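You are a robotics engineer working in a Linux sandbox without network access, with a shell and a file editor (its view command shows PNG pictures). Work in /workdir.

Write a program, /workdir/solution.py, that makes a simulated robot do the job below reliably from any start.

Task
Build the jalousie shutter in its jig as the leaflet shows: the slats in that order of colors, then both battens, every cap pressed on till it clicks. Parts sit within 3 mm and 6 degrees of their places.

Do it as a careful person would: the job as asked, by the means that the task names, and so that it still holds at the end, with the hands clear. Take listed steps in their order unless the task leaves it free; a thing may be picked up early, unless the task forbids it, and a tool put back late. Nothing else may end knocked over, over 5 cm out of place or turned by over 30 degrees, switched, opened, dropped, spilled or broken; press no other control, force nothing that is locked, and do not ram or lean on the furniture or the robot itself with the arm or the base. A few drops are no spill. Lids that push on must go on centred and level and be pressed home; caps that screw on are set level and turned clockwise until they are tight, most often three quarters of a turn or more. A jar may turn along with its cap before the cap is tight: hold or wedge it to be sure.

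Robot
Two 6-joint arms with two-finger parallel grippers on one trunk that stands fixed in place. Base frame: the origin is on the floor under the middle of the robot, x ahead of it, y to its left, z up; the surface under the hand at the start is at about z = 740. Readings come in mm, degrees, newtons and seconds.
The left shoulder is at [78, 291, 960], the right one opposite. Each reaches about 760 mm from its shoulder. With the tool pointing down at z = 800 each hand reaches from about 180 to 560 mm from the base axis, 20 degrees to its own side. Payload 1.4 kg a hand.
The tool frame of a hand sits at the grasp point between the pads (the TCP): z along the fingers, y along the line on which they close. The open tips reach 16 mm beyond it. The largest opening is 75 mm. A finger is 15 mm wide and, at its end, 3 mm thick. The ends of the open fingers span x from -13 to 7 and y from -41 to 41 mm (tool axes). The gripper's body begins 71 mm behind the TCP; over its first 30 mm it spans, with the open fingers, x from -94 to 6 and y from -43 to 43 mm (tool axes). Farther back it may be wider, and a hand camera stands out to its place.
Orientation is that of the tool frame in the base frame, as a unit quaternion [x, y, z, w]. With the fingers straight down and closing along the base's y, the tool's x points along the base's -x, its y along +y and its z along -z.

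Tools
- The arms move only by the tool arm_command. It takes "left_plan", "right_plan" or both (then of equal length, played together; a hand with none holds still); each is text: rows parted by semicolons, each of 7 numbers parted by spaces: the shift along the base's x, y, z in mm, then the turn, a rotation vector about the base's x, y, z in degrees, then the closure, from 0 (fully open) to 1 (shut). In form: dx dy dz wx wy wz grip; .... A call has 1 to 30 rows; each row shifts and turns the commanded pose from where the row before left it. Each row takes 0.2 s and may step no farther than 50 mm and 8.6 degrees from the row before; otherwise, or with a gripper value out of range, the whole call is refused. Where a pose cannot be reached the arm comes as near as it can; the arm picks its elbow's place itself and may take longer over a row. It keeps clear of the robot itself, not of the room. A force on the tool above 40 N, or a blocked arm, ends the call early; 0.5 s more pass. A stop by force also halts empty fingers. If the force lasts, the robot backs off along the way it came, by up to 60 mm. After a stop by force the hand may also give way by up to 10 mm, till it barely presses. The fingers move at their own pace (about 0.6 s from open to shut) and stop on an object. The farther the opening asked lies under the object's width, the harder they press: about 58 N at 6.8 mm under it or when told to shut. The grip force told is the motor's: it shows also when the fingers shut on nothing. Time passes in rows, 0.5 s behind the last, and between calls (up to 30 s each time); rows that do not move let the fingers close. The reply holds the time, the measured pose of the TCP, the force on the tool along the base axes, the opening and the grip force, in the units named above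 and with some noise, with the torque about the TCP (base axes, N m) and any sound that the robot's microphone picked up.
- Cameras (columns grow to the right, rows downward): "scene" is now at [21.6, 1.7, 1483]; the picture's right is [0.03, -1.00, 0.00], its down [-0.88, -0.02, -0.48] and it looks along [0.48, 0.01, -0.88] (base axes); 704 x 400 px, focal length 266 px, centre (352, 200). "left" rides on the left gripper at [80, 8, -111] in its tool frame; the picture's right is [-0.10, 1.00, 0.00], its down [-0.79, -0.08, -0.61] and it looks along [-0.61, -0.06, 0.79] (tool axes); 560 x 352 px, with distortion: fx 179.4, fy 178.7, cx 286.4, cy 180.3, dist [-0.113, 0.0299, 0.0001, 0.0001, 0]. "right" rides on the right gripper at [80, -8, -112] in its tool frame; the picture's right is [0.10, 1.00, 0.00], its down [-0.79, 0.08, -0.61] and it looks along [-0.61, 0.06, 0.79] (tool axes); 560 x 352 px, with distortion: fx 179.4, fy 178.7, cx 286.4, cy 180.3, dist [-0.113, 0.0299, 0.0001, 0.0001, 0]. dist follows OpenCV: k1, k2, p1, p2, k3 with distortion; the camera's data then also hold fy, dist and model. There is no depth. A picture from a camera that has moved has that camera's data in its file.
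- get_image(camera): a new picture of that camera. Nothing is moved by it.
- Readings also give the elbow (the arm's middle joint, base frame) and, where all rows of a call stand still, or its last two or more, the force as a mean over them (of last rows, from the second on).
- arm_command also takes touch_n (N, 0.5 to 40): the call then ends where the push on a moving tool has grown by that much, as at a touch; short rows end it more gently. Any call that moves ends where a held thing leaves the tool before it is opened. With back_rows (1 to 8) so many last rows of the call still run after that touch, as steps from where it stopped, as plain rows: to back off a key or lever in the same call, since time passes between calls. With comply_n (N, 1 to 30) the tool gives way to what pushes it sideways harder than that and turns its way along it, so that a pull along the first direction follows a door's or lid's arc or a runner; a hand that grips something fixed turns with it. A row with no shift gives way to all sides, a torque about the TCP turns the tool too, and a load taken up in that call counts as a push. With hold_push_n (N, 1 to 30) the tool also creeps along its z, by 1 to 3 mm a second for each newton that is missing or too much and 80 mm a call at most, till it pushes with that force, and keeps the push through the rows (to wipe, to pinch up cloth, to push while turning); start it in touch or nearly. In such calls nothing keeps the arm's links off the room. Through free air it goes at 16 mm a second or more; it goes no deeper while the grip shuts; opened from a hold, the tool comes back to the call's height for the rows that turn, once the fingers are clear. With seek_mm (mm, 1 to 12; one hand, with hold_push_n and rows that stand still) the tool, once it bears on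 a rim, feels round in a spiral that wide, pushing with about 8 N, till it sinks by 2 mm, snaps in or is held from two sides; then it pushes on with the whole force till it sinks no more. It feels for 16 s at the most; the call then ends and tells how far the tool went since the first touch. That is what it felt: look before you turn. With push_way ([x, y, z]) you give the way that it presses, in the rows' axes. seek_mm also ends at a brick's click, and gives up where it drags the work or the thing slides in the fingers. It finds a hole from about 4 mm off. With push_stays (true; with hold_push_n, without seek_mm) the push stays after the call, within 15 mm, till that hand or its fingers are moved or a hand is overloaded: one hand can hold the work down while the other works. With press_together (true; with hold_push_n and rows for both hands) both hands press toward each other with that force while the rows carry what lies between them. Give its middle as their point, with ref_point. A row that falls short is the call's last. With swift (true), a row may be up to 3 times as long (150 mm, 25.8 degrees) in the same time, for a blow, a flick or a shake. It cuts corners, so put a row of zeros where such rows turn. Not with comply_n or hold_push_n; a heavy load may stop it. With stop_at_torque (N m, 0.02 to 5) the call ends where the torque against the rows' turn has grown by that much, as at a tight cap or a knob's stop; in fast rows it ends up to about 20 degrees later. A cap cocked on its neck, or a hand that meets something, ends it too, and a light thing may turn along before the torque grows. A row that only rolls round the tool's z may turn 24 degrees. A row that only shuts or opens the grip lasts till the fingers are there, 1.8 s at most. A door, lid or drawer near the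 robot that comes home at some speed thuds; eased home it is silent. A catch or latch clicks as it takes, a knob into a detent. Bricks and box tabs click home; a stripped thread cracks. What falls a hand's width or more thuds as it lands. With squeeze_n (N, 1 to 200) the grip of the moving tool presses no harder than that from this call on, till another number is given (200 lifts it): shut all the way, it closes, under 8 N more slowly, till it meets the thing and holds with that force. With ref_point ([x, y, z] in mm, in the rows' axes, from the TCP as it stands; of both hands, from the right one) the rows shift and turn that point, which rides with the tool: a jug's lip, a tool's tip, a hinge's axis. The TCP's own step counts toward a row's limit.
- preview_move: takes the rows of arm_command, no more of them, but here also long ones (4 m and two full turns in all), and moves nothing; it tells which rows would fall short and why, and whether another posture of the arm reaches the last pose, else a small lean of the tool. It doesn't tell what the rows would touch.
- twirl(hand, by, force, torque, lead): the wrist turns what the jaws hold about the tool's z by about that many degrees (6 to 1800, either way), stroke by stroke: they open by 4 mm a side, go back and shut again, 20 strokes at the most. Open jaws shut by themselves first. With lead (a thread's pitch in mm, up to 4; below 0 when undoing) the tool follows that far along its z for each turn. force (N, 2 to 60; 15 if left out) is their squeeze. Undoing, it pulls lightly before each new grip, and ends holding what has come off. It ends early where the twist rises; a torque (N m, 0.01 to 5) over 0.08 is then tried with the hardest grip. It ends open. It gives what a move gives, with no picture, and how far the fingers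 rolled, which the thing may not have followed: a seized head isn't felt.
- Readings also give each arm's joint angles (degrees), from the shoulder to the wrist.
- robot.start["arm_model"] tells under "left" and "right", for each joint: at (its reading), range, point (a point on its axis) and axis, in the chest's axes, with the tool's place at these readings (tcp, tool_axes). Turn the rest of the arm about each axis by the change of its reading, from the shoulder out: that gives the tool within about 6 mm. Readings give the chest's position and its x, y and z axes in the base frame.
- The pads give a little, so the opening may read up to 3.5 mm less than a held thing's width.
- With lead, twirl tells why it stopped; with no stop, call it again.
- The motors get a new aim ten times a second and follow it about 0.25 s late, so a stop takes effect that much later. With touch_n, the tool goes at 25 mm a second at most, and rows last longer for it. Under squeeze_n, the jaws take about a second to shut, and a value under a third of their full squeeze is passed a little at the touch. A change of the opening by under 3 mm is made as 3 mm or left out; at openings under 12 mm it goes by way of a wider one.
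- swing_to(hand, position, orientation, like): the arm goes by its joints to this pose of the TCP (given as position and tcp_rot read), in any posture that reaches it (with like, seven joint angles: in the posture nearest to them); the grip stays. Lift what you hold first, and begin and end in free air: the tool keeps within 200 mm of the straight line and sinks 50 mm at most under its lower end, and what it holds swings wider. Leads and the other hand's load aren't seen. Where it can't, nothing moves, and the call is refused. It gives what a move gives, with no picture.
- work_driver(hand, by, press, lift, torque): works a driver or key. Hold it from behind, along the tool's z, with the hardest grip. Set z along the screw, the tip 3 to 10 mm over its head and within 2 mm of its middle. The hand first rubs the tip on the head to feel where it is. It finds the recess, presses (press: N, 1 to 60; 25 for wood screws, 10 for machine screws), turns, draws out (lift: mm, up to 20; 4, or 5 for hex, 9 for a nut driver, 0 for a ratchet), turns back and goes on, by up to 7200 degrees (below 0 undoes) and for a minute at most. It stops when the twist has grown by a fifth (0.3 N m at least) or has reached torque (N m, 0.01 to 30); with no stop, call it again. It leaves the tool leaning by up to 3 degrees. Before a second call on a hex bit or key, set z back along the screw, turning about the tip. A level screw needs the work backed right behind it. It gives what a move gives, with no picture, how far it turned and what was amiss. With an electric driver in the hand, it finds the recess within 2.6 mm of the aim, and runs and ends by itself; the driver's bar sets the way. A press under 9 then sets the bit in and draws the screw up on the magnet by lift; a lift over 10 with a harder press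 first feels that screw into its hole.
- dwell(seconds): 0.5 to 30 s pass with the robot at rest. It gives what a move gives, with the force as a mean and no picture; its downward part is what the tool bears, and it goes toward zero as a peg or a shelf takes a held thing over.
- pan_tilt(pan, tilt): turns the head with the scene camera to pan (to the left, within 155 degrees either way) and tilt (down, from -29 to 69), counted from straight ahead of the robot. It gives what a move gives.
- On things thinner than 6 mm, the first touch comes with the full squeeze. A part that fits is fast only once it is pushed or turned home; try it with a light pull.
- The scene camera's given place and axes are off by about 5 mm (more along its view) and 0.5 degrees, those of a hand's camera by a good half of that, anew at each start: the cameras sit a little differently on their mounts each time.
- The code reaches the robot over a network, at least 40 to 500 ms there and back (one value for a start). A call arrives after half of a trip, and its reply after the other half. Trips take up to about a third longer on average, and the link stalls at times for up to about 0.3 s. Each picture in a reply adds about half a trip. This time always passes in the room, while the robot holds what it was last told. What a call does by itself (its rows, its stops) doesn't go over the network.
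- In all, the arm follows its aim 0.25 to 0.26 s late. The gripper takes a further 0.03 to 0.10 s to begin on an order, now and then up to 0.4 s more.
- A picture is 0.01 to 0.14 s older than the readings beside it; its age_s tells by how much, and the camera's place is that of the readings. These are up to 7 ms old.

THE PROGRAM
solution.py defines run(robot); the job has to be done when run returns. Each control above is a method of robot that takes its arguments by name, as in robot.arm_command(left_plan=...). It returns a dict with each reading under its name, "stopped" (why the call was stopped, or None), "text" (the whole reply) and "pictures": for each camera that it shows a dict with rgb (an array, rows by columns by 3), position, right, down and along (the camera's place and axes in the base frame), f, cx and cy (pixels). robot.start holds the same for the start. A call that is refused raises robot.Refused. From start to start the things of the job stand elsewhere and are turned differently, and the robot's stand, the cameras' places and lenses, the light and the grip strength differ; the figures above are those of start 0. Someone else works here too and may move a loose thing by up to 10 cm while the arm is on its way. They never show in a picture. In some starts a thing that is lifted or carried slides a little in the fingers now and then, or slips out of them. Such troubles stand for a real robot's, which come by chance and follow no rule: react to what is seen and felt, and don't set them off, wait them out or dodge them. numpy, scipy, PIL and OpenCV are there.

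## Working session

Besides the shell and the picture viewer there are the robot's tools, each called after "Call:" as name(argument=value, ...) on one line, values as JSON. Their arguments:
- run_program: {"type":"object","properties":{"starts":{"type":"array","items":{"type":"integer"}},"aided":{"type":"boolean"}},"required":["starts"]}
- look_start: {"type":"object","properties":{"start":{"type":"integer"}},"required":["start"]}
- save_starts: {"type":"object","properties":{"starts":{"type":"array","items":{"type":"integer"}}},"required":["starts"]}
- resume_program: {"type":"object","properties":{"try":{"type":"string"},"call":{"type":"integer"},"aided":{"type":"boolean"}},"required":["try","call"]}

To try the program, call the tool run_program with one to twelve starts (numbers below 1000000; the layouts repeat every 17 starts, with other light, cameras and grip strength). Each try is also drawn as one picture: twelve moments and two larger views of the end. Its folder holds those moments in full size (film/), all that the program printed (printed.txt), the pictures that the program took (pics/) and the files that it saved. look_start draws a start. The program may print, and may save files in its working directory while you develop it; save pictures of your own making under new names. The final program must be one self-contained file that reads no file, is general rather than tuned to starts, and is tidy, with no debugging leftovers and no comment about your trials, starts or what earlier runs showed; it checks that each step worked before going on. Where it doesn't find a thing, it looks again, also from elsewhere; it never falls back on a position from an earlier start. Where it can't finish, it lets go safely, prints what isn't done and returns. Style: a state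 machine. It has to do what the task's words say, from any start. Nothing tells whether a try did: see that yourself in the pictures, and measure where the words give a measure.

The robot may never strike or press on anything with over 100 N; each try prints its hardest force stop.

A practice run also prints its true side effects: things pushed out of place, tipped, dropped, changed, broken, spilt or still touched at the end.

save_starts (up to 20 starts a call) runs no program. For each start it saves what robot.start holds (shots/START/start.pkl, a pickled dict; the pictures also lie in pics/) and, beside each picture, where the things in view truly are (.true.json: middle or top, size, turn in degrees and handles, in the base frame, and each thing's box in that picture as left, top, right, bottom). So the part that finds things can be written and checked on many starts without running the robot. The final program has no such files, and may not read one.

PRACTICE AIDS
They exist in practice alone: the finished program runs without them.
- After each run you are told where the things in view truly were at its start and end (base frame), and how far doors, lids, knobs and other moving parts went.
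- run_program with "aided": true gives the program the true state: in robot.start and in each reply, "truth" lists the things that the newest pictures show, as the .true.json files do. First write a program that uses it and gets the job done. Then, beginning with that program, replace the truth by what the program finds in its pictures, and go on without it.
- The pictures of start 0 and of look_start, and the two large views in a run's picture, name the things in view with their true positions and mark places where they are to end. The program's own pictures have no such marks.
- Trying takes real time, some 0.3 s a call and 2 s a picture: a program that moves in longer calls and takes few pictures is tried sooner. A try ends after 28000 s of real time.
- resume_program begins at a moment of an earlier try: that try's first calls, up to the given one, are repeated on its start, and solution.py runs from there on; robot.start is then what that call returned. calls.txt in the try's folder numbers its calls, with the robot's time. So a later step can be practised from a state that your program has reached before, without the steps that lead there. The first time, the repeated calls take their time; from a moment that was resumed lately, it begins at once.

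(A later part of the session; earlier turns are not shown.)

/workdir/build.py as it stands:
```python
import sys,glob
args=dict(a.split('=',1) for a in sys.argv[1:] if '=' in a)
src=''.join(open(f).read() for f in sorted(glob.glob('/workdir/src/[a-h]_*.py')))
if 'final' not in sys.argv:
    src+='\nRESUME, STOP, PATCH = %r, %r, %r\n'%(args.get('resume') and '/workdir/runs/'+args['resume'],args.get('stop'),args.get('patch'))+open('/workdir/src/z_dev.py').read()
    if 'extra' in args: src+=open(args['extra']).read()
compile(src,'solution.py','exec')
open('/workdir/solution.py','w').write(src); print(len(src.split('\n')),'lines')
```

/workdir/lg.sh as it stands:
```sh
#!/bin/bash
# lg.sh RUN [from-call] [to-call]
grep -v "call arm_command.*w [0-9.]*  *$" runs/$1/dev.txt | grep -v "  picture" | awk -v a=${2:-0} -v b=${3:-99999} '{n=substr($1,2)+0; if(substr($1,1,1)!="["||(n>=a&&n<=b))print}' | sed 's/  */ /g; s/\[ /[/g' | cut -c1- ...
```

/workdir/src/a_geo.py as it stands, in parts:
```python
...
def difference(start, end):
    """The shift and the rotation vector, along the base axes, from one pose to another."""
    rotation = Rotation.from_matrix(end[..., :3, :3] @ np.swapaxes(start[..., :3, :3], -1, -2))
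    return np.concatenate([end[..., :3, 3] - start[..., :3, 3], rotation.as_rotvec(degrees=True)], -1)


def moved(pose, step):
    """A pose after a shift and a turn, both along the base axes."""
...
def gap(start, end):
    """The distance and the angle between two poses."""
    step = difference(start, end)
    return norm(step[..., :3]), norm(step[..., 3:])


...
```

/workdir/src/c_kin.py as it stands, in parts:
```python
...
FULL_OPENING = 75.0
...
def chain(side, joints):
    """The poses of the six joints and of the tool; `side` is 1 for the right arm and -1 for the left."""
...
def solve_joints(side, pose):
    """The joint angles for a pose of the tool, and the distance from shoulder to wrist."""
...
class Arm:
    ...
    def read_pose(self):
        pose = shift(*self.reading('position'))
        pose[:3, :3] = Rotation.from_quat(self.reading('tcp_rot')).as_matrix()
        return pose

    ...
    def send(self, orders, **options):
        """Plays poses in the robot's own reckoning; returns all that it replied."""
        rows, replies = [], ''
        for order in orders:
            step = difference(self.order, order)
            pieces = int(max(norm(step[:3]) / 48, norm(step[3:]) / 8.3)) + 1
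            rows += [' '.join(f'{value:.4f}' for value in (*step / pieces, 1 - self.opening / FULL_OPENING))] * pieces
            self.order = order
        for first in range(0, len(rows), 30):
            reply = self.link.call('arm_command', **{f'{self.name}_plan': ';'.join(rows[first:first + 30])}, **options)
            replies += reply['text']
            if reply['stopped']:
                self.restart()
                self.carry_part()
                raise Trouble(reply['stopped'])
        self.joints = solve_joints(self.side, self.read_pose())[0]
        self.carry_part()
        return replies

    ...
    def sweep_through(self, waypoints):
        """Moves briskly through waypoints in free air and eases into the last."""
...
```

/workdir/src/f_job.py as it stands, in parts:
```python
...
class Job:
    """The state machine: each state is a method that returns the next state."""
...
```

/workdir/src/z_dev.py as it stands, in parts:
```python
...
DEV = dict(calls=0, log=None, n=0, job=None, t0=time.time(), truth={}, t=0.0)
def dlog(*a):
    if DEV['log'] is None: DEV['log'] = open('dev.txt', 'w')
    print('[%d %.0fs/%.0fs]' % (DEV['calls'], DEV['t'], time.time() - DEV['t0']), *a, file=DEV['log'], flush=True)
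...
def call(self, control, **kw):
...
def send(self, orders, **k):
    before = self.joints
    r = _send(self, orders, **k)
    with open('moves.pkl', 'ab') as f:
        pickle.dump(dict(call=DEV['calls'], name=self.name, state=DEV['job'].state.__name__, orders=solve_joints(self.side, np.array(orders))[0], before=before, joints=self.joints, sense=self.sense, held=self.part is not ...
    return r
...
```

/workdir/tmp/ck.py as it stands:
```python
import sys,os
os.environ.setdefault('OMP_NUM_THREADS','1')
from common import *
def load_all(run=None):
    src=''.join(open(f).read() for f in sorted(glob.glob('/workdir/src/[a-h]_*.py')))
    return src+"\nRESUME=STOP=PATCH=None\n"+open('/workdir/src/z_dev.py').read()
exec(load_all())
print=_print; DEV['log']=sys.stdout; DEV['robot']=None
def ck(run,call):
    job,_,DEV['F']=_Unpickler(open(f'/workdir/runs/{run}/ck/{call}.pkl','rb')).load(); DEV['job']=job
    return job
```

```bash
cd /workdir && ./lg.sh 011_start0 | grep -v " Frame n" | cut -c1-170 | sed 's/ sd .*//' | tail -120
```

```text
[195 466s/205s] settled left [-0.29 -0.17 -0.43 -0.2 -0. 0.08] q [42. 59. 58. 46. 139. 24.]
[198 472s/215s] f094 Slat n=72 share=0.74 [(55, 55), (17, 42)] moved [-3.61 1.23 0.51 1.56 0.31 1.23]
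[198 472s/215s] locate True [-3.2 -17.7 78.8] truth err [-0.2 2.3 -1.2] in berth axes [-3.18 1.26 63.67 1.34 0.98 0.98]
[198 472s/215s] STATE insert slat 4 left
[199 477s/218s] settled left [0.44 0.32 0.2 0.04 -0.24 0.17] q [41. 56. 64. 39. 138. 21.]
[201 477s/220s] f097 Slat n=67 share=0.69 [(51, 55), (17, 42)] moved [-0.06 -0.7 -0.41 -1.22 -0.21 -0.9 ]
[201 477s/220s] locate True [0.8 -13.9 71. ] truth err [-0.2 1.1 -1. ] in berth axes [0.8 -0.13 55.13 -1.17 -0.78 -0.42]
[203 483s/225s] settled left [-0.2 -0.38 0.22 -0.05 0.19 0.16] q [41. 58. 60. 44. 139. 23.]
[205 483s/227s] f100 Slat n=72 share=0.74 [(49, 54), (22, 43)] moved [0.14 -0.75 0. 0.42 -0.24 -0.82]
[205 483s/227s] locate True [0.1 -14.9 70.9] truth err [0.1 1.1 -1.1] in berth axes [0.12 -0.95 55.65 0.39 -0.34 -0.59]
[207 490s/232s] settled left [-0.09 -0.01 0.57 -0.01 -0.01 0.12] q [41. 59. 59. 45. 139. 24.]
[209 490s/235s] f103 Slat n=73 share=0.76 [(52, 54), (22, 42)] moved [0.02 0.03 0.29 0.13 0.13 0.29]
[209 490s/235s] locate True [0.1 -13.8 72.1] truth err [0.1 1.2 -0.9] in berth axes [0.09 0.66 55.97 0.16 0.33 0.23]
[212 500s/242s] settled left [0.67 -0.56 -0.7 -0.17 -0.24 0.05] q [41. 58. 61. 43. 139. 23.]
[214 500s/245s] f106 Slat n=73 share=0.74 [(52, 54), (22, 44)] moved [0.15 0.6 -0.39 -0.06 0.34 0.63]
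[214 500s/245s] locate True [0.9 -13.8 70.2] truth err [0.9 1.2 -1.8] in berth axes [0.94 -0.47 54.38 -0.26 0.41 0.45]
[215 504s/248s] line end left [-0.96 0.33 0.45 -0.25 0.03 0.26]
[217 504s/251s] f109 Slat n=48 share=0.75 [(24, 26), (24, 38)] moved [-0.13 -0.11 -0.12 -1.09 -0.35 -0.46]
[217 504s/251s] locate True [-0.9 -6.4 61.2] truth err [0.1 1.6 -1.8] in berth axes [-0.86 0.42 42.77 -1.26 -0.36 -0.04]
[218 509s/257s] line end left [-0.84 2.47 -2.74 0.07 -0.02 0.11]
[220 513s/259s] line end left [0.42 -0.08 -1.8 -0.01 0.3 -0.24]
[220 513s/259s] STATE check slat 4 left
[222 513s/261s] f112 Slat n=56 share=0.97 [(33, 35), (23, 23)] moved [-0.01 2.16 -2.79 1. 0.24 0.03]
[222 513s/261s] locate True [-0. 20. 23.1] truth err [1. 1. -1.9] in berth axes [-0. 0.17 -3.52 1. 0.21 -0.11]
[223 520s/264s] STATE survey slat 4 left
[225 526s/269s] stock bl[-14, -66, 31] re[-16, 14, 31] ye[-15, -26, 31] re[-13, -106, 31] ye[-26, 219, 31] bl[-33, 259, 31] re[7, 22, 31] gr[56, -315, 4] gr[35, -230, 4] 
[225 526s/269s] STATE choose slat 4 left
[225 526s/270s] chose left [522. 291. 771.] pad [-36. 0. 14.] z [0.57 0. -0.82] cost [3.84]
[225 526s/270s] STATE pick slat 5 left
[227 532s/274s] f115 Slat n=45 share=0.92 [(45, 49)] moved [-1.16 -0.36 -0.73 -0.07 -0.03 -0.83]
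[227 532s/274s] locate True [-25.2 216.8 30.3] truth err [1.8 0.8 -0.7]
[231 543s/279s] settled left [-1.25 -0.46 -0.89 0.23 0.25 -0.1 ] q [4. 24. 120. 1. 99. 13.]
[232 543s/280s] f117 Slat n=48 share=1.00 [(48, 48)] moved [0.28 0.24 -0. -0.02 -0.02 -0.08]
[232 543s/280s] locate True [-25.4 217.1 30.3] truth err [1.6 1.1 -0.7]
[235 551s/284s] settled left [-0.97 -0.35 -0.22 -0.25 0.14 0.09] q [4. 27. 122. -3. 98. 14.]
[237 555s/287s] line end left [0.4 0.32 2.8 0.03 -0.72 -0.03]
[237 555s/287s] STATE carry slat 5 left
[237 555s/287s] STATE present slat 5 left
[241 566s/297s] settled left [1.05 -0.62 0.2 -0.14 -0.09 -0.12] q [39. 54. 65. 47. 137. 24.]
[244 573s/306s] f120 Slat n=62 share=0.64 [(30, 61), (33, 36)] moved [-1.06 0. 0.06 -0.19 0.13 -0.34]
[244 573s/306s] locate True [0.3 17.2 79.4] truth err [0.3 1.2 -1.6] in berth axes [0.29 0.73 64.78 -0.22 -0.28 -0.38]
[244 573s/306s] STATE insert slat 5 left
[247 581s/313s] settled left [-0.39 0.86 -0.19 -0.1 -0.07 -0.12] q [39. 54. 68. 45. 137. 24.]
[249 581s/315s] f123 Slat n=61 share=0.77 [(29, 45), (32, 34)] moved [0.24 0.25 0.12 0.13 0.13 0.42]
[249 581s/315s] locate True [0.3 23.1 71.4] truth err [0.3 1.1 -1.6] in berth axes [0.31 1. 54.88 0.08 0.23 0.28]
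[252 590s/322s] settled left [-1.12 0.05 -0.91 -0.12 0.03 -0.03] q [39. 54. 69. 44. 137. 24.]
[254 590s/324s] f126 Slat n=56 share=0.79 [(27, 36), (29, 35)] moved [-0.07 -0.65 0.35 0.18 -0.47 -0.7 ]
[254 590s/324s] locate True [-0.7 21.3 70.2] truth err [0.3 0.3 -0.8] in berth axes [-0.67 -1.26 54.91 0.12 -0.78 -0.44]
[257 599s/331s] settled left [0.34 0.66 0.14 0.12 0.07 0.06] q [38. 55. 66. 46. 137. 25.]
[259 599s/334s] f129 Slat n=63 share=0.79 [(30, 46), (33, 34)] moved [0.65 0.08 0.11 -0.09 0.56 0.68]
[259 599s/334s] locate True [1.4 22.9 71.9] truth err [0.4 0.9 -0.1] in berth axes [1.36 1.1 55.36 0.05 0.94 0.29]
[260 603s/336s] settled left [0.66 0.13 0.03 -0.09 -0.02 0. ] q [39. 54. 69. 44. 137. 24.]
[262 603s/339s] f132 Slat n=60 share=0.78 [(29, 43), (31, 34)] moved [-0.05 0.16 -0.03 -0.28 0.05 0.06]
[262 603s/339s] locate True [1. 22.7 71.2] truth err [1. 0.7 -0.8] in berth axes [1. 0.54 54.93 -0.36 0.09 0.06]
[263 607s/341s] line end left [1.86 0.11 1.54 -0.18 -0.06 0.23]
[265 607s/343s] f135 Slat n=56 share=0.92 [(26, 31), (30, 30)] moved [0.09 -0. -0.15 0.12 -0.18 -0.2 ]
[265 607s/343s] locate True [2. 29.2 62.5] truth err [1. 1.2 -0.5] in berth axes [2. 0.8 44.07 0.02 -0.16 0.06]
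[266 612s/348s] line end left [-0.52 0.43 -0.49 0.19 -0.06 -0.24]
[268 616s/351s] line end left [0.32 1.64 0.52 0.58 0.34 -0.04]
[268 616s/351s] STATE check slat 5 left
[270 616s/353s] f138 Slat n=36 share=1.00 [(36, 36), (0, 0)] moved [-0. 0.17 0.2 0.34 -0.01 0.02]
[270 616s/353s] locate True [-0. 54. 26.1] truth err [-0. -0. 1.1] in berth axes [-0. 0.25 0.06 0.34 0. 0.02]
[271 623s/356s] STATE survey slat 5 left
[273 629s/361s] stock bl[-14, -66, 31] ye[-17, 54, 31] re[-16, 14, 31] ye[-15, -26, 31] re[-13, -106, 31] bl[-36, 257, 31] ye[3, 61, 31] gr[56, -315, 4] gr[36, -230, 4] b
[273 629s/361s] STATE choose slat 5 left
[273 629s/361s] chose left [512. 328. 771.] pad [-36. 0. 13.] z [0.5 0. -0.87] cost [4.26]
[273 629s/361s] STATE pick slat 6 left
[275 635s/365s] f141 Slat n=47 share=0.96 [(47, 49)] moved [-0.67 -0.61 -0.47 -0.13 -0.01 -0.59]
[275 635s/365s] locate True [-30.5 256.4 30.5] truth err [4.5 0.4 -0.5]
[279 645s/370s] settled left [-0.41 0.22 0.13 -0. 0.06 0.08] q [-3. 26. 116. 8. 94. 8.]
[280 645s/371s] f143 Slat n=48 share=0.98 [(48, 49)] moved [0.63 0.22 -0.11 0.02 0.06 0.01]
[280 645s/371s] locate True [-33.4 256.2 30.4] truth err [1.6 0.2 -0.6]
[283 653s/374s] settled left [-0.59 0.13 -0.13 0.05 0. -0.03] q [-3. 28. 118. 4. 94. 8.]
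[285 657s/378s] line end left [-0.75 -0.36 -0.59 -0.35 0.24 -0.08]
[285 657s/378s] STATE carry slat 6 left
[285 657s/378s] STATE present slat 6 left
[289 668s/387s] settled left [1.32 0.41 1.12 0.01 0.03 -0.01] q [35. 53. 67. 50. 134. 23.]
[293 677s/398s] f146 Slat n=57 share=0.59 [(28, 63), (29, 33)] moved [-1.9 0.05 0.27 -0.62 -0.4 -0.64]
[293 677s/398s] locate True [-0.3 54. 80.7] truth err [-1.3 1. -1.3] in berth axes [-0.34 2.1 65.39 -0.57 -0.68 -0.32]
[293 677s/398s] STATE insert slat 6 left
[296 686s/404s] settled left [-0.77 0.9 -0.49 0.05 0.05 -0.21] q [34. 54. 67. 49. 135. 23.]
[298 686s/407s] f149 Slat n=56 share=0.78 [(26, 39), (29, 33)] moved [-0.41 -0.53 0.33 0.67 -0.03 -0.22]
[298 686s/407s] locate True [-0.8 58.6 70.8] truth err [-1.8 0.6 -0.2] in berth axes [-0.82 0.16 54.7 0.73 -0.14 -0.42]
[299 690s/410s] settled left [-0.55 0.33 -0.25 -0.01 -0. -0.14] q [34. 53. 67. 49. 134. 23.]
[301 690s/412s] f152 Slat n=55 share=0.79 [(26, 37), (29, 33)] moved [-0.01 0.15 0.22 -0.5 0.51 0.55]
[301 690s/412s] locate True [-0.1 58.9 71.2] truth err [-1.1 0.9 -0.8] in berth axes [-0.14 0.7 54.8 -0.4 0.68 0.16]
[304 699s/421s] settled left [0.08 0.67 1.24 0.06 -0.15 -0.02] q [34. 53. 68. 48. 135. 23.]
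[306 699s/424s] f155 Slat n=58 share=0.76 [(26, 43), (32, 33)] moved [2.39 -0.28 0.12 0.56 -0.25 -0.01]
[306 699s/424s] locate True [3. 59.1 73.1] truth err [1. 0.1 0.1] in berth axes [2.99 1.92 56.3 0.65 -0.34 0.2 ]
[307 704s/428s] settled left [-0.01 -0.21 0.38 -0.09 -0.02 -0.04] q [34. 53. 69. 47. 134. 23.]
[309 704s/431s] f158 Slat n=58 share=0.81 [(27, 39), (31, 33)] moved [0.45 0.2 -0.25 -0.27 -0.16 -0.2 ]
[309 704s/431s] locate True [0.2 57.8 70.9] truth err [1.2 -0.2 -0.1] in berth axes [0.23 -0.4 55.24 -0.3 -0.29 -0.23]
[310 708s/435s] line end left [0.09 0.57 -0.74 0.03 -0.17 0. ]
[312 708s/439s] f161 Slat n=53 share=0.88 [(25, 32), (28, 28)] moved [0.47 0.05 -0. -0.05 -0.23 -0.29]
[312 708s/439s] locate True [0.8 66.2 59.9] truth err [1.8 0.2 -0.1] in berth axes [0.75 0.14 41.38 0.04 -0.46 -0.05]
[313 713s/448s] line end left [0.41 0.26 0.2 0.36 -0.19 -0.36]
[315 718s/452s] line end left [-0.03 -0.16 -0.57 -0.01 0.09 -0.38]
[315 718s/452s] STATE check slat 6 left
[317 718s/454s] f164 Slat n=34 share=1.00 [(34, 34), (0, 0)] moved [-0. 0.24 0.37 0.74 -0.08 0.06]
[317 718s/454s] locate True [-0. 90. 26.3] truth err [-0. -1. 1.3] in berth axes [-0. 0.41 0.17 0.74 -0.03 0.09]
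[319 727s/458s] STATE survey slat 6 left
[321 732s/463s] stock bl[-14, -66, 31] bl[-18, 94, 31] ye[-17, 54, 31] re[-16, 14, 31] ye[-15, -26, 31] re[-13, -106, 31] gr[56, -315, 4] gr[35, -230, 4] br[-55, -510, 6]
[321 732s/463s] STATE choose slat 6 left
[321 732s/465s] chose right [607. -243. 744.] pad [18. 0. 3.] z [0.53 0. -0.85] cost [7.8]
[321 732s/465s] STATE pick the far batten right
[323 741s/471s] f167 Batten n=52 share=0.66 [(52, 79)] moved [0.94 0.29 1.28 -0.2 -0. -0.2 ]
[323 741s/471s] locate True [53.4 -314.9 5.3] truth err [-1.6 0.1 1.3]
[323 741s/471s] f168 Batten n=70 share=1.00 [(70, 70)] moved [0.05 -1.22 0.92 0.11 -0.07 0.43]
[323 741s/471s] locate True [32.4 -230.3 4.9] truth err [-1.6 -0.3 0.9]
[323 741s/472s] f169 Cap n=15 share=0.79 [(15, 19)] moved [-0.76 0.41 1.02 -0.35 -0.21 0.51]
[323 741s/472s] locate True [-11.3 -371.4 7.5] truth err [0.7 -0.4 0.5]
[323 741s/472s] f170 Cap n=0 share=0.00 [(0, 0)] moved [0. 0. 0. 0. 0. 0.]
[323 741s/472s] locate False [-103.7 -363. 6.5] truth err [-91.7 8. -0.5]
[327 752s/478s] settled right [0.66 0.8 1.29 -0.04 -0.34 -0.01] q [9. 58. 69. 24. 97. 5.]
[328 752s/480s] f172 Batten n=44 share=0.52 [(44, 84)] moved [2.05 -0.07 -0.16 -0.17 0.06 0.07]
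[328 752s/480s] locate False [49.4 -314.9 5.3] truth err [-5.6 0.1 1.3]
[328 752s/480s] PRINT pick: the part is no longer in its place
[328 752s/480s] STATE recover the far batten right
[328 752s/480s] STATE give_up the far batten right
[328 752s/480s] PRINT not done: the far batten, the near batten, cap 1, cap 2, cap 3, cap 4
```

```bash
cd /workdir/tmp && cat > t16.py <<'E'
exec(open('ck.py').read())
def moves(run):
    f=open(f'/workdir/runs/{run}/moves.pkl','rb'); M=[]
    while True:
        try: M.append(pickle.load(f))
        except EOFError: return M
if __name__=='__main__' or 1:
  M=moves('011_start0')
  for m in M:
    if m['name']=='left' and 241<=m['call']<=312:
        o=m['orders']; lag=o[-1]-m['joints']; last=o[-1]-o[max(len(o)-7,0)]
        print(m['call'],m['state'][:4],len(o),'lag',lag,'lastmove',last,'net',m['joints']-m['before'])
E
python3 t16.py
```

```text
241 pres 8 lag [-0.57 -0.86  1.48 -2.05  0.64 -0.99] lastmove [-0.84 -1.58  3.02 -4.09  1.48 -1.56] net [ 0.06 -0.15  0.74 -0.74  0.08 -0.53]
245 inse 8 lag [-0.68 -0.84  1.56 -2.27  0.4  -1.1 ] lastmove [-0.42 -1.51  2.93 -4.    1.5  -1.52] net [-0.27  0.32  1.35 -1.45  0.39  0.13]
246 inse 8 lag [-0.57 -0.79  1.9  -2.36  0.56 -0.84] lastmove [-0.86 -1.51  2.96 -4.03  1.45 -1.52] net [-0.18 -0.05 -0.27  0.01 -0.27 -0.28]
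247 inse 8 lag [-0.54 -0.39  0.9  -1.58  0.61 -0.71] lastmove [-0.85 -1.5   3.06 -4.06  1.47 -1.47] net [ 0.01 -0.36  1.24 -0.87  0.    0.01]
250 inse 8 lag [-0.59 -0.65  1.61 -2.38  0.61 -1.09] lastmove [-0.83 -0.35  2.81 -3.86  1.49 -0.58] net [ 0.1  -0.2   0.27 -0.2  -0.14 -0.1 ]
251 inse 8 lag [-0.54 -0.56  1.15 -1.65  0.71 -0.59] lastmove [-0.84 -1.42  2.9  -3.98  1.5  -1.47] net [-0.07 -0.14  0.66 -1.02 -0.07 -0.67]
252 inse 8 lag [-0.61 -0.37  0.7  -1.49  0.76 -0.81] lastmove [-0.83 -1.4   2.82 -3.86  1.52 -1.38] net [ 0.08 -0.16  0.26  0.14  0.01  0.45]
255 inse 8 lag [-0.52 -0.35  0.82 -1.37  0.74 -0.74] lastmove [-0.84 -1.36  2.75 -3.79  1.55 -1.4 ] net [-0.3   0.67 -1.8   1.77 -0.23  0.85]
256 inse 8 lag [-0.58 -0.49  1.26 -2.    0.7  -0.89] lastmove [-0.82 -1.34  2.72 -3.72  1.55 -1.38] net [ 0.1   0.2  -0.52  0.79  0.04  0.18]
257 inse 8 lag [-0.49 -0.55  1.3  -1.97  0.66 -0.8 ] lastmove [-0.83 -1.36  2.81 -3.84  1.55 -1.41] net [-0.1   0.01  0.18 -0.32  0.02 -0.17]
260 inse 8 lag [-0.45 -0.52  1.26 -1.78  0.75 -0.73] lastmove [-0.81 -0.35  2.18 -2.3   0.35 -0.58] net [ 0.18 -1.17  2.71 -2.8   0.14 -0.92]
263 inse 10 lag [-0.3  -0.68  1.99 -2.31  0.81 -0.87] lastmove [-0.26 -0.06  1.41 -1.61  0.06 -0.46] net [-0.6  -0.07  2.35 -2.78  0.09 -0.72]
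266 inse 13 lag [-0.53  0.42  0.71 -1.26 -0.51 -0.44] lastmove [-0.64  1.11  2.17 -2.78 -0.21 -0.76] net [-1.5  -0.19  7.81 -8.92 -0.43 -2.39]
267 inse 4 lag [-0.53  0.23  1.06 -1.56 -0.54 -0.37] lastmove [0. 0. 0. 0. 0. 0.] net [ 0.    0.18 -0.35  0.3   0.03 -0.07]
268 inse 9 lag [-0.3  -0.02  1.32 -1.05  0.52  0.21] lastmove [ 1.52  0.76 -7.15  7.88  0.41  1.88] net [  2.85   1.04 -12.52  14.53   0.9    3.56]
272 surv 25 lag [-0.72  0.5   0.16 -0.19 -0.64 -0.48] lastmove [-1.77 -1.11  0.66  0.38 -0.98 -0.48] net [-83.88 -54.46  33.57  16.57 -46.7  -22.62]
274 pick 16 lag [-0.82  0.63  0.69 -1.96 -0.38 -0.33] lastmove [ 1.67  0.77  0.67 -1.98  0.16  0.28] net [ 42.07  20.26  15.58 -49.02   4.71   7.83]
276 pick 7 lag [-0.8   0.9  -0.07 -1.04 -1.02 -1.04] lastmove [-0.02  1.38  0.2  -1.61 -0.14 -0.21] net [-0.23  3.15  1.34 -5.14 -1.14 -0.7 ]
277 pick 8 lag [-0.66  0.75  0.09 -1.28 -0.69 -0.88] lastmove [ 0.73  1.06  0.62 -1.68 -1.37 -1.13] net [-0.2   1.93  0.42 -1.77 -0.42 -0.33]
278 pick 9 lag [-0.77  0.93 -0.21 -0.86 -1.06 -0.75] lastmove [ 0.74  1.92  0.81 -2.97 -1.31 -1.13] net [ 0.15 -0.18  0.18 -0.34  0.51 -0.11]
279 pick 9 lag [-0.7   0.9   0.03 -1.15 -0.98 -0.86] lastmove [ 0.73  1.96  0.81 -2.86 -1.37 -1.1 ] net [-0.11  0.12 -0.45  0.58 -0.23  0.19]
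281 pick 9 lag [-0.65  0.82  0.02 -1.14 -0.85 -0.76] lastmove [ 0.73  1.17  0.5  -1.67 -1.38 -1.1 ] net [ 0.04  2.22  1.96 -4.09 -0.1   0.06]
282 pick 9 lag [-0.66  1.14 -0.48 -0.65 -1.05 -0.7 ] lastmove [ 0.75  2.06  0.69 -2.87 -1.35 -1.09] net [ 0.05 -0.35  0.5  -0.5   0.26 -0.02]
283 pick 9 lag [-0.66  1.09 -0.37 -0.75 -1.02 -0.69] lastmove [ 0.75  2.13  0.69 -2.75 -1.39 -1.06] net [ 0.    0.21 -0.35  0.38 -0.12  0.04]
284 pick 4 lag [-0.61  1.12 -0.41 -0.72 -0.85 -0.56] lastmove [0. 0. 0. 0. 0. 0.] net [-0.05 -0.02  0.04 -0.03 -0.17 -0.13]
285 pick 9 lag [-0.55  0.25 -0.28 -0.04 -0.62 -0.7 ] lastmove [-0.04 -3.04 -1.78  4.81 -0.08 -0.11] net [-0.13 -5.61 -3.21  8.81 -0.4  -0.02]
286 pres 15 lag [-0.44 -0.    0.95 -0.71  0.57  0.11] lastmove [ 1.29  2.15 -2.26  1.29  0.25  1.72] net [ 38.85  32.24 -52.45  41.08  40.19  16.17]
287 pres 8 lag [-0.53 -1.04  1.82 -2.24  0.6  -0.84] lastmove [-0.44 -0.35  2.2  -2.27  1.42 -0.59] net [-0.99 -0.87  3.41 -3.45  0.15 -0.63]
288 pres 8 lag [-0.66 -0.37  0.55 -1.11  0.44 -0.55] lastmove [-0.88 -1.34  2.63 -3.34  1.48 -1.39] net [ 0.2  -1.23  1.85 -1.71  0.3  -0.42]
289 pres 8 lag [-0.5  -0.6   1.13 -1.61  0.49 -0.44] lastmove [-0.89 -1.29  2.57 -3.2   1.47 -1.34] net [-0.2   0.36 -0.71  0.83 -0.08  0.01]
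294 inse 8 lag [-0.61 -0.33  0.82 -1.45  0.63 -0.68] lastmove [-0.44 -1.32  2.65 -3.25  0.35 -1.3 ] net [-0.28  1.16 -0.1  -0.33  0.15  0.51]
295 inse 8 lag [-0.52 -0.7   1.47 -1.77  0.56 -0.67] lastmove [-0.88 -1.26  2.62 -3.24  1.51 -1.34] net [-0.12  0.5  -0.72  0.35  0.16 -0.09]
296 inse 8 lag [-0.52 -0.23  0.41 -1.02  0.59 -0.32] lastmove [-0.86 -1.33  2.77 -3.31  1.51 -1.36] net [ 0.04 -0.64  1.41 -0.91 -0.03 -0.38]
299 inse 8 lag [-0.54 -0.12  0.21 -0.85  0.6  -0.28] lastmove [-0.85 -0.35  2.56 -3.15  1.52 -1.27] net [-0.18 -0.31  0.34 -0.36 -0.51  0.27]
302 inse 8 lag [-0.59 -0.44  0.73 -1.37  0.57 -0.68] lastmove [-0.86 -0.35  2.38 -3.04  0.35 -0.6 ] net [ 0.3  -0.12  0.73 -0.89  0.56 -0.19]
303 inse 8 lag [-0.63 -0.92  1.91 -2.6   0.42 -1.  ] lastmove [-0.87 -1.23  2.45 -3.12  1.52 -1.31] net [ 0.    0.36 -1.02  1.04  0.14  0.14]
304 inse 8 lag [-0.57 -0.4   0.9  -1.62  0.36 -0.7 ] lastmove [-0.89 -1.37  2.69 -3.36  1.48 -1.42] net [-0.1  -0.84  1.57 -1.55 -0.03 -0.56]
307 inse 8 lag [-0.59 -0.42  0.96 -1.62  0.48 -0.71] lastmove [-0.88 -0.35  2.59 -3.28  1.45 -1.4 ] net [ 0.03 -0.55  0.96 -0.36 -0.81  0.24]
310 inse 10 lag [-0.56  0.31  0.58 -1.16  0.33 -0.67] lastmove [-0.31  1.    1.04 -1.18  0.04 -0.27] net [-0.66  0.36  2.48 -2.79  0.26 -0.49]
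```

```bash
cd /workdir && python3 - <<'E'
import cv2,numpy as np
ims=[cv2.imread('runs/011_start0/ov/f%03d.jpg'%k) for k in (167,172)]
cv2.imwrite('tmp/z.png',np.vstack(ims))
E
```

```text
(no output)
```

View /workdir/tmp/z.png

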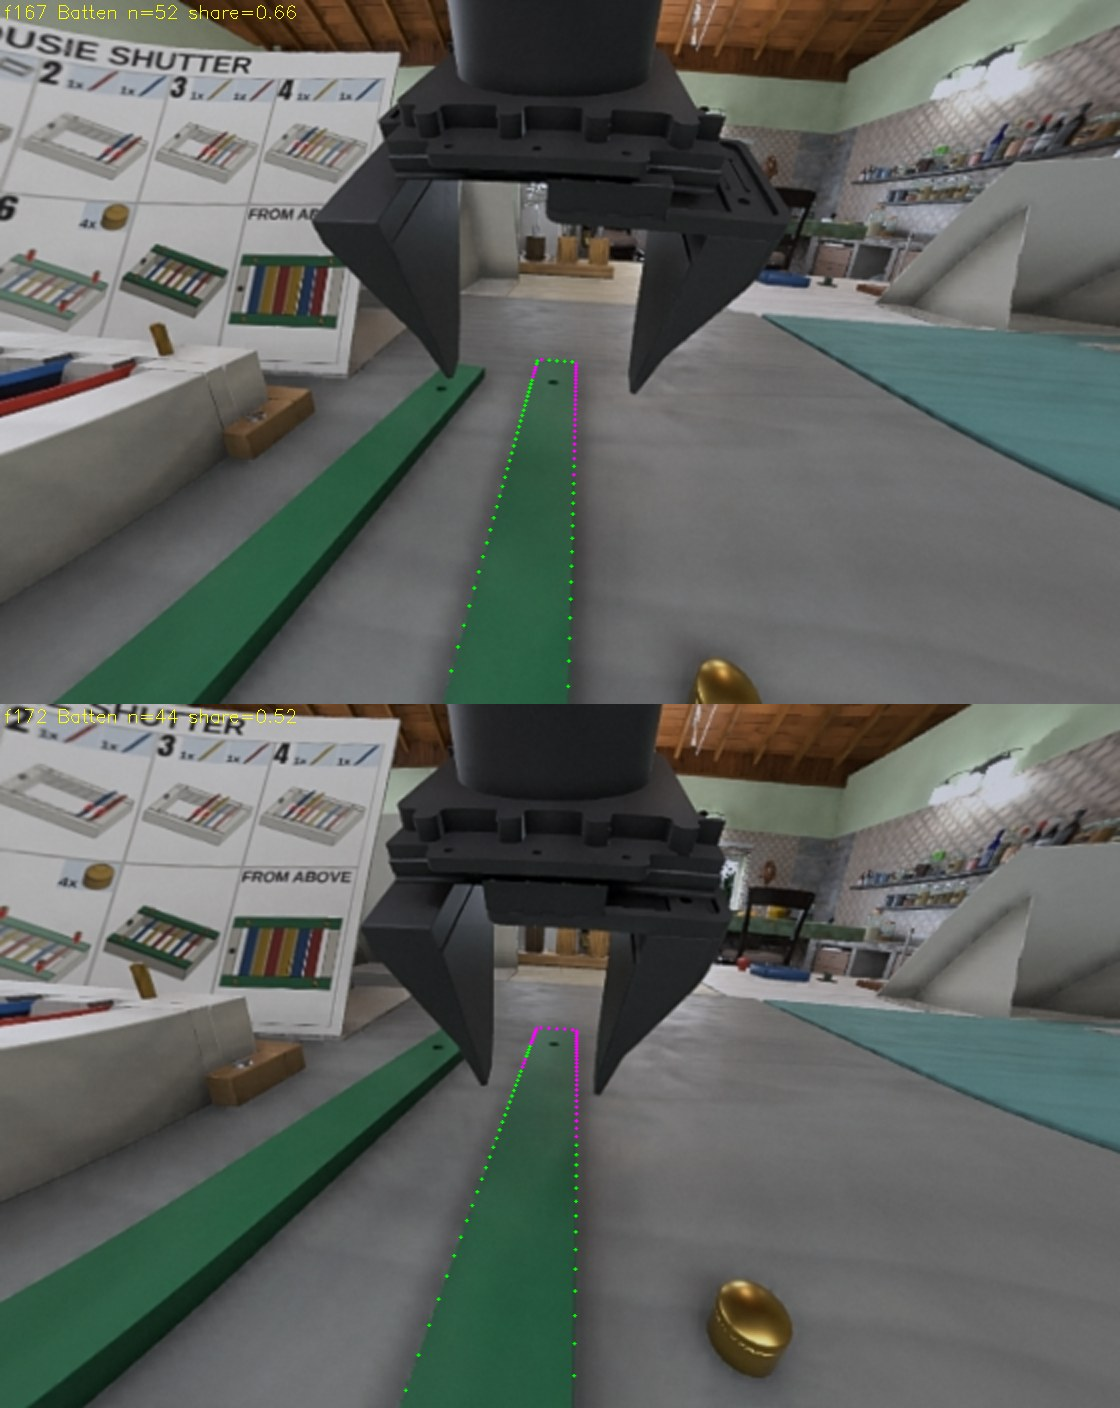

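```bash
cd /workdir && cat > tmp/x1.py <<'E'
def run(robot):
    DEV['job']=Job(robot); crew=DEV['job'].crew; arm=crew.arms[0]
    arm.sweep_through([np.array([34,40,68,55,135,23.])])
    q0=np.array([34,44,68,52,135,23.]); d=np.array([-.88,-1.3,2.65,-3.25,1.5,-1.3])
    def play(qs):
        arm.send([chain(arm.side,q)[6] for q in qs]); return qs[-1]-arm.joints
    play([q0]*4)
    fw=lambda n:[q0-d*s for s in np.r_[1,np.linspace(.6,0,n)]]
    for name,qs in (('A',[q0-d]+fw(4)+[q0]*2),('B',[q0-d]+fw(4)+[q0]*7),('C',[q0-d]+fw(12)+[q0]*2),('D',[q0-d]*4+fw(4)+[q0]*2),('F',[q0-d]*3+[q0]*4)):
        for k in range(6):
            lag=play(qs); extra=''
            if k%3==2:
                crew.link.call('dwell',seconds=1.5); extra=q0-solve_joints(arm.side,arm.read_pose())[0]
            dlog('X',name,lag,extra)
    for k in range(12): dlog('X','E',play([q0+d*.06*(k+1)]*2))
E
python3 build.py extra=tmp/x1.py
```

```text
1891 lines
```

Call:
run_program(starts=[0], aided=true)

```text
start 0: the program ran to its end; ended at 131 s after 55 calls; force stops 0; side effects: none; picture: runs/012_start0/film.png
truly, at the start (base frame, mm): blue slat middle [510.0, 336.0, 771.0], turned -79.0 degrees; yellow slat middle [481.0, 493.0, 771.0], turned -79.0 degrees; red slat middle [503.0, 375.0, 771.0], turned -79.0 degrees; yellow slat middle [518.0, 297.0, 771.0], turned -79.0 degrees; blue slat middle [488.0, 454.0, 771.0], turned -79.0 degrees; red slat middle [495.0, 415.0, 771.0], turned -79.0 degrees; green batten middle [579.0, -150.0, 744.0], turned -6.0 degrees; green batten middle [600.0, -235.0, 744.0], turned 0.0 degrees; brass dome cap middle [488.0, -429.0, 747.0], turned -158.0 degrees; brass dome cap middle [440.0, -284.0, 747.0], turned 88.0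 degrees; brass dome cap middle [265.0, -111.0, 747.0], turned -110.0 degrees; brass dome cap middle [533.0, -291.0, 747.0], turned -156.0 degrees; shutter frame middle [545.0, 80.0, 773.0], turned -90.0 degrees; slat holder middle [499.0, 395.0, 751.0], turned -79.0 degrees
truly, at the end (base frame, mm): blue slat middle [510.0, 336.0, 771.0], turned -79.0 degrees; yellow slat middle [481.0, 493.0, 771.0], turned -79.0 degrees; red slat middle [503.0, 375.0, 771.0], turned -79.0 degrees; yellow slat middle [518.0, 297.0, 771.0], turned -79.0 degrees; blue slat middle [488.0, 454.0, 771.0], turned -79.0 degrees; red slat middle [495.0, 415.0, 771.0], turned -79.0 degrees; green batten middle [579.0, -150.0, 744.0], turned -6.0 degrees; green batten middle [600.0, -235.0, 744.0], turned 0.0 degrees; brass dome cap middle [488.0, -429.0, 747.0], turned -158.0 degrees; brass dome cap middle [440.0, -284.0, 747.0], turned 88.0 degrees; brass dome cap middle [265.0, -111.0, 747.0], turned -110.0 degrees; brass dome cap middle [533.0, -291.0, 747.0], turned -156.0 degrees; shutter frame middle [545.0, 80.0, 773.0], turned -90.0 degrees; leaflet middle [782.0, 135.0, 873.0], turned -85.0 degrees; slat holder middle [499.0, 395.0, 751.0], turned -79.0 degrees
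```

```bash
cd /workdir && grep " X " runs/012_start0/dev.txt
```

```text
[4 8s/6s] X A [ 0.05 -0.39  0.3  -0.67  0.71 -0.36] 
[5 11s/7s] X A [-0.09 -0.23  0.06 -0.37  0.56 -0.25] 
[7 15s/10s] X A [-0.08 -0.42  0.31 -0.62  0.68 -0.21] [-0.07 -0.4   0.3  -0.62  0.68 -0.2 ]
[8 18s/11s] X A [ 0.04 -0.52  0.32 -0.77  0.66 -0.44] 
[9 20s/13s] X A [ 0.   -0.38  0.17 -0.53  0.72 -0.28] 
[11 25s/16s] X A [-0.03 -0.39  0.06 -0.42  0.43 -0.26] [ 0.08 -0.29 -0.08 -0.21  0.4  -0.2 ]
[12 28s/18s] X B [ 0.16 -0.21 -0.02 -0.36  0.76 -0.06] 
[13 32s/20s] X B [ 0.01 -0.05 -0.22  0.29  0.7  -0.2 ] 
[15 37s/24s] X B [ 0.01 -0.04 -0.07 -0.01  0.67 -0.11] [ 0.02 -0.09  0.08 -0.15  0.66 -0.24]
[16 40s/26s] X B [-0.02 -0.16 -0.13 -0.39  0.69 -0.14] 
[17 44s/28s] X B [ 0.03 -0.63  0.69 -1.2   0.34 -0.47] 
[19 49s/32s] X B [-0.07 -0.39  0.2  -0.67  0.49 -0.22] [-0.06 -0.37  0.19 -0.67  0.49 -0.21]
[20 53s/34s] X C [-0.11 -0.38  0.13 -0.57  0.41 -0.36] 
[21 57s/37s] X C [-0.23 -0.48  0.32 -0.72  0.4  -0.38] 
[23 63s/41s] X C [-0.33 -0.81  0.79 -1.13  0.21 -0.43] [-0.34 -0.7   0.59 -0.92  0.16 -0.39]
[24 67s/44s] X C [-0.32 -0.64  0.65 -0.74  0.15 -0.36] 
[25 71s/46s] X C [-0.34 -0.86  0.98 -1.21  0.26 -0.69] 
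[27 78s/50s] X C [-0.52 -0.81  0.76 -1.02  0.23 -0.47] [-0.51 -0.79  0.74 -1.02  0.23 -0.46]
[28 80s/52s] X D [-0.53 -0.94  1.23 -1.37  0.34 -1.01] 
[29 84s/54s] X D [-0.48 -1.04  1.27 -1.26  0.15 -0.65] 
[31 89s/57s] X D [-0.48 -0.77  0.63 -0.85  0.37 -0.42] [-0.45 -0.77  0.66 -0.91  0.36 -0.54]
[32 92s/59s] X D [-0.43 -0.98  0.98 -0.98  0.17 -0.59] 
[33 95s/61s] X D [-0.51 -0.64  0.24 -0.53  0.26 -0.53] 
[35 100s/64s] X D [-0.57 -1.04  1.24 -1.36  0.04 -0.78] [-0.56 -1.02  1.22 -1.36  0.04 -0.77]
[36 102s/65s] X F [-0.45 -1.16  1.38 -1.28  0.07 -0.62] 
[37 104s/66s] X F [-0.41 -0.96  0.97 -1.02  0.08 -0.56] 
[39 108s/68s] X F [-0.47 -1.13  1.5  -1.65  0.09 -0.86] [-0.45 -1.12  1.54 -1.67  0.1  -0.83]
[40 111s/69s] X F [-0.47 -1.17  1.54 -1.67  0.29 -0.78] 
[41 113s/70s] X F [-0.38 -0.98  1.1  -1.08  0.38 -0.43] 
[43 117s/72s] X F [-0.41 -1.41  1.94 -1.97  0.34 -0.91] [-0.4  -1.38  1.93 -1.97  0.34 -0.89]
[44 118s/73s] X E [-0.39 -1.48  1.92 -1.83  0.1  -0.92]
[45 120s/73s] X E [-0.46 -1.44  1.88 -1.81  0.14 -0.95]
[46 121s/74s] X E [-0.46 -1.38  1.87 -1.94  0.25 -0.96]
[47 122s/74s] X E [-0.5  -1.38  1.71 -1.84  0.06 -0.95]
[48 123s/75s] X E [-0.53 -1.28  1.57 -1.69  0.21 -0.93]
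[49 124s/76s] X E [-0.46 -1.32  1.68 -1.82  0.23 -0.85]
[50 125s/76s] X E [-0.47 -1.41  1.72 -1.75  0.15 -0.8 ]
[51 126s/77s] X E [-0.48 -1.42  1.76 -1.98  0.14 -0.98]
[52 128s/77s] X E [-0.52 -1.48  1.91 -2.17  0.23 -1.04]
[53 129s/78s] X E [-0.51 -1.4   1.65 -1.74  0.21 -0.87]
[54 130s/78s] X E [-0.54 -1.47  1.82 -1.94  0.3  -0.93]
[55 131s/79s] X E [-0.47 -1.79  2.38 -2.4   0.16 -1.14]
```

```bash
cd /workdir/tmp && cat > t17.py <<'E'
exec(open('t16.py').read().split("if __name__")[0])
M=moves('012_start0')
for m in M[1:]:
    o=chain(-1,m['orders'][-1])[6]; r=chain(-1,m['joints'])[6]
    d=difference(o,r)
    print(m['call'],d, 'tool axes',d[:3]@o[:3,:3],d[3:]@o[:3,:3], m['read'][[0,1,3,4,5,6]]-m['joints'])
E
python3 t17.py
```

```text
3 [-1.92  1.35  2.56  0.25  0.3  -0.25] tool axes [ 0.55  2.66 -2.17] [-0.01  0.1   0.45] [-0.01  0.15 -0.27  0.28  0.03  0.24]
4 [-1.72 -0.55 -3.24 -0.34  0.84  0.1 ] tool axes [ 2.97 -1.98  0.98] [0.42 0.8  0.14] [ 0.05  0.01 -0.    0.03  0.01  0.04]
5 [-1.82 -1.35 -2.74 -0.29  0.63 -0.07] tool axes [ 2.62 -2.39  0.2 ] [0.41 0.53 0.19] [ 0.01  0.07 -0.14  0.23 -0.04  0.05]
6 [-1.92 -1.45 -3.34 -0.25  0.87 -0.11] tool axes [ 2.99 -2.77  0.51] [0.46 0.71 0.36] [ 0.02 -0.02  0.01 -0.02 -0.02 -0.01]
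8 [-2.02 -0.35 -4.14 -0.23  0.95  0.17] tool axes [ 3.73 -2.24  1.52] [0.32 0.91 0.21] [-0.06 -0.02  0.02  0.03 -0.14 -0.04]
9 [-1.92 -0.85 -3.74 -0.31  0.88 -0.  ] tool axes [ 3.33 -2.47  1.07] [0.45 0.77 0.25] [ 0.   -0.08  0.07 -0.03  0.02 -0.08]
10 [-1.82 -0.45 -3.74 -0.07  0.73  0.03] tool axes [ 3.34 -2.14  1.31] [0.21 0.64 0.29] [-0.03 -0.09  0.26 -0.22  0.03 -0.06]
12 [-1.52  0.45 -3.24 -0.31  0.88 -0.  ] tool axes [ 3.03 -1.15  1.57] [0.45 0.77 0.25] [ 0.06 -0.01  0.08 -0.06  0.16  0.04]
13 [-0.52 -1.65 -2.64 -0.68  0.27 -0.06] tool axes [ 1.43 -2.72  0.72] [ 0.65  0.26 -0.21] [ 0.01  0.05 -0.12  0.09  0.1   0.  ]
14 [-0.82 -1.25 -1.84 -0.54  0.4  -0.1 ] tool axes [ 1.35 -1.93  0.2 ] [ 0.58  0.34 -0.04] [ 0.01  0.06 -0.07  0.09  0.07  0.09]
16 [-2.42 -0.55 -3.24 -0.25  0.87 -0.11] tool axes [ 3.55 -1.91  0.59] [0.46 0.71 0.36] [-0.02  0.04 -0.03  0.01  0.09  0.06]
17 [-1.82  0.35 -2.84  0.11  0.9   0.26] tool axes [ 3.05 -0.99  1.08] [-0.03  0.89  0.31] [-0.07 -0.13  0.19 -0.2  -0.06 -0.17]
18 [-2.22 -0.65 -3.24 -0.04  0.87 -0.05] tool axes [ 3.36 -2.01  0.66] [0.25 0.72 0.42] [ 0.03  0.01  0.    0.03 -0.01  0.08]
20 [-2.22 -0.95 -3.44 -0.07  0.73  0.03] tool axes [ 3.4  -2.37  0.65] [0.21 0.64 0.29] [-0.01  0.02  0.03 -0.07  0.01 -0.06]
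21 [-2.42 -1.95 -3.34 -0.04  0.76 -0.08] tool axes [ 3.29 -3.15 -0.01] [0.24 0.61 0.39] [-0.03  0.02  0.02 -0.02  0.1   0.02]
22 [-2.42 -2.45 -3.54  0.24  0.86 -0.09] tool axes [ 3.28 -3.68 -0.11] [0.04 0.66 0.6 ] [-0.03 -0.01  0.09 -0.13  0.01 -0.03]
24 [-1.52 -2.75 -2.64  0.09  0.51 -0.11] tool axes [ 2.01 -3.55 -0.36] [0.1  0.37 0.37] [-0.02  0.16 -0.25  0.26  0.05  0.04]
25 [-2.12 -3.05 -3.34  0.03  0.73  0.06] tool axes [ 2.8  -4.11 -0.37] [0.1  0.65 0.32] [-0.04 -0.16  0.18 -0.21 -0.04 -0.19]
26 [-2.82 -4.15 -3.74  0.16  0.79 -0.26] tool axes [ 3.34 -5.19 -1.01] [0.17 0.52 0.64] [-0.02 -0.01  0.16 -0.12 -0.07  0.03]
28 [-2.42 -5.15 -3.04 -0.22  0.6   0.07] tool axes [ 2.42 -5.71 -1.74] [0.28 0.56 0.12] [ 0.07 -0.04  0.13 -0.07  0.04 -0.01]
29 [-1.72 -4.45 -3.14  0.09  0.62 -0.08] tool axes [ 2.05 -5.24 -0.95] [0.1  0.48 0.4 ] [ 0.02 -0.04  0.07 -0.06 -0.05 -0.05]
30 [-2.72 -4.15 -4.24  0.03  0.82 -0.29] tool axes [ 3.51 -5.46 -0.61] [0.31 0.55 0.6 ] [ 0.02  0.13 -0.17  0.15  0.07  0.08]
32 [-1.72 -3.95 -3.94  0.09  0.62 -0.08] tool axes [ 2.58 -5.23 -0.17] [0.1  0.48 0.4 ] [-0.03  0.12 -0.22  0.22  0.07  0.11]
33 [-3.02 -4.05 -4.74  0.02  0.65 -0.22] tool axes [ 4.04 -5.6  -0.39] [0.24 0.44 0.47] [-0.01  0.06 -0.16  0.17 -0.04 -0.03]
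34 [-2.32 -4.65 -3.24  0.2   0.61 -0.04] tool axes [ 2.55 -5.4  -1.31] [-0.    0.48  0.43] [ 0.03 -0.04  0.04  0.04  0.14  0.02]
36 [-1.32 -4.15 -3.44  0.2   0.61 -0.04] tool axes [ 1.94 -5.18 -0.38] [-0.    0.48  0.43] [ 0.05  0.04 -0.02  0.02 -0.03 -0.02]
37 [-1.72 -3.45 -3.74  0.2   0.61 -0.04] tool axes [ 2.59 -4.7  -0.06] [-0.    0.48  0.43] [-0.01 -0.06  0.17 -0.12 -0.12 -0.06]
38 [-2.02 -4.05 -2.84  0.17  0.69  0.09] tool axes [ 2.23 -4.71 -1.13] [-0.03  0.62  0.36] [ 0.03 -0.03  0.1  -0.15 -0.01 -0.16]
40 [-2.22 -4.45 -3.34  0.07  0.86 -0.01] tool axes [ 2.57 -5.29 -1.09] [0.14 0.72 0.46] [ 0.03 -0.17  0.24 -0.27  0.09 -0.08]
41 [-1.62 -3.95 -3.74 -0.01  0.79 -0.18] tool axes [ 2.39 -5.13 -0.25] [0.28 0.58 0.5 ] [ 0.02  0.12 -0.1   0.02  0.08  0.07]
42 [-1.72 -4.35 -3.54  0.04  0.94  0.12] tool axes [ 2.28 -5.36 -0.63] [0.11 0.86 0.38] [-0.01 -0.01  0.14 -0.07  0.04 -0.01]
44 [-1.13 -3.95 -3.76  0.19  0.76  0.21] tool axes [ 2.01 -5.19  0.03] [-0.09  0.73  0.33] [ 0.06 -0.1   0.06 -0.03  0.01 -0.04]
45 [-1.45 -4.55 -3.78  0.13  0.76  0.15] tool axes [ 2.15 -5.68 -0.43] [-0.02  0.71  0.34] [ 0.04  0.01 -0.14  0.08 -0.04  0.  ]
46 [-1.86 -4.56 -3.5   0.08  0.86  0.13] tool axes [ 2.34 -5.5  -0.86] [0.06 0.79 0.37] [-0.    0.06 -0.01  0.05 -0.02 -0.03]
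47 [-2.07 -4.26 -3.93  0.26  0.82  0.13] tool axes [ 2.8  -5.45 -0.56] [-0.1   0.74  0.45] [ 0.01 -0.07  0.17 -0.06  0.    0.06]
48 [-2.27 -4.87 -4.05  0.1   0.83  0.04] tool axes [ 2.9 -6.  -0.9] [0.08 0.71 0.43] [ 0.03  0.11 -0.13  0.18  0.06  0.16]
49 [-2.08 -4.28 -3.87  0.16  0.93  0.05] tool axes [ 2.79 -5.43 -0.63] [0.05 0.8  0.5 ] [-0.04  0.05 -0.18  0.15 -0.01  0.12]
50 [-1.78 -4.39 -4.2   0.23  0.89  0.02] tool axes [ 2.69 -5.72 -0.31] [-0.01  0.74  0.55] [-0.    0.04 -0.1   0.11  0.02  0.14]
51 [-2.28 -4.2  -4.23  0.25  0.96  0.14] tool axes [ 3.16 -5.52 -0.49] [-0.06  0.86  0.52] [-0.06 -0.1   0.09 -0.12 -0.08 -0.05]
52 [-2.57 -4.71 -4.25  0.2   1.07  0.11] tool axes [ 3.31 -5.93 -0.9 ] [0.02 0.94 0.56] [-0.05 -0.08  0.07 -0.11 -0.08 -0.04]
53 [-2.07 -4.72 -4.58  0.17  0.93  0.02] tool axes [ 3.07 -6.16 -0.42] [0.06 0.77 0.54] [ 0.02  0.08 -0.14  0.21  0.11  0.11]
54 [-2.26 -5.23 -4.61  0.12  1.03 -0.01] tool axes [ 3.13 -6.58 -0.77] [0.14 0.85 0.58] [ 0.04  0.08 -0.12  0.11  0.11  0.13]
55 [-1.55 -4.75 -4.44  0.23  1.03  0.24] tool axes [ 2.57 -6.16 -0.26] [-0.09  0.97  0.48] [-0.04 -0.15  0.27 -0.26 -0.12 -0.2 ]
```

```bash
cd /workdir && python3 - <<'E'
s=open('src/c_kin.py').read()
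old=s[s.index("            step = difference(self.order, order)\n"):s.index("        for first in range(0, len(rows), 30):")]
new='''            length, angle = gap(self.order, order)
            for pieces in range(int(max(length / 48, angle / 8.3)) + 1, 0, -1):
                step = (difference(self.order, order) / pieces).round(1)
                rows.append(' '.join(f'{value:.1f}' for value in step) + f' {1 - self.opening / FULL_OPENING:.2f}')
                self.order = moved(self.order, step)
'''
s=s.replace(old,new).replace('''"""Plays poses in the robot's own reckoning; returns all that it replied."""''','''"""Plays poses in the robot's own reckoning, which counts in tenths; returns all that it replied."""''')
open('src/c_kin.py','w').write(s)
E
python3 build.py extra=tmp/x1.py
```

```text
1892 lines
```

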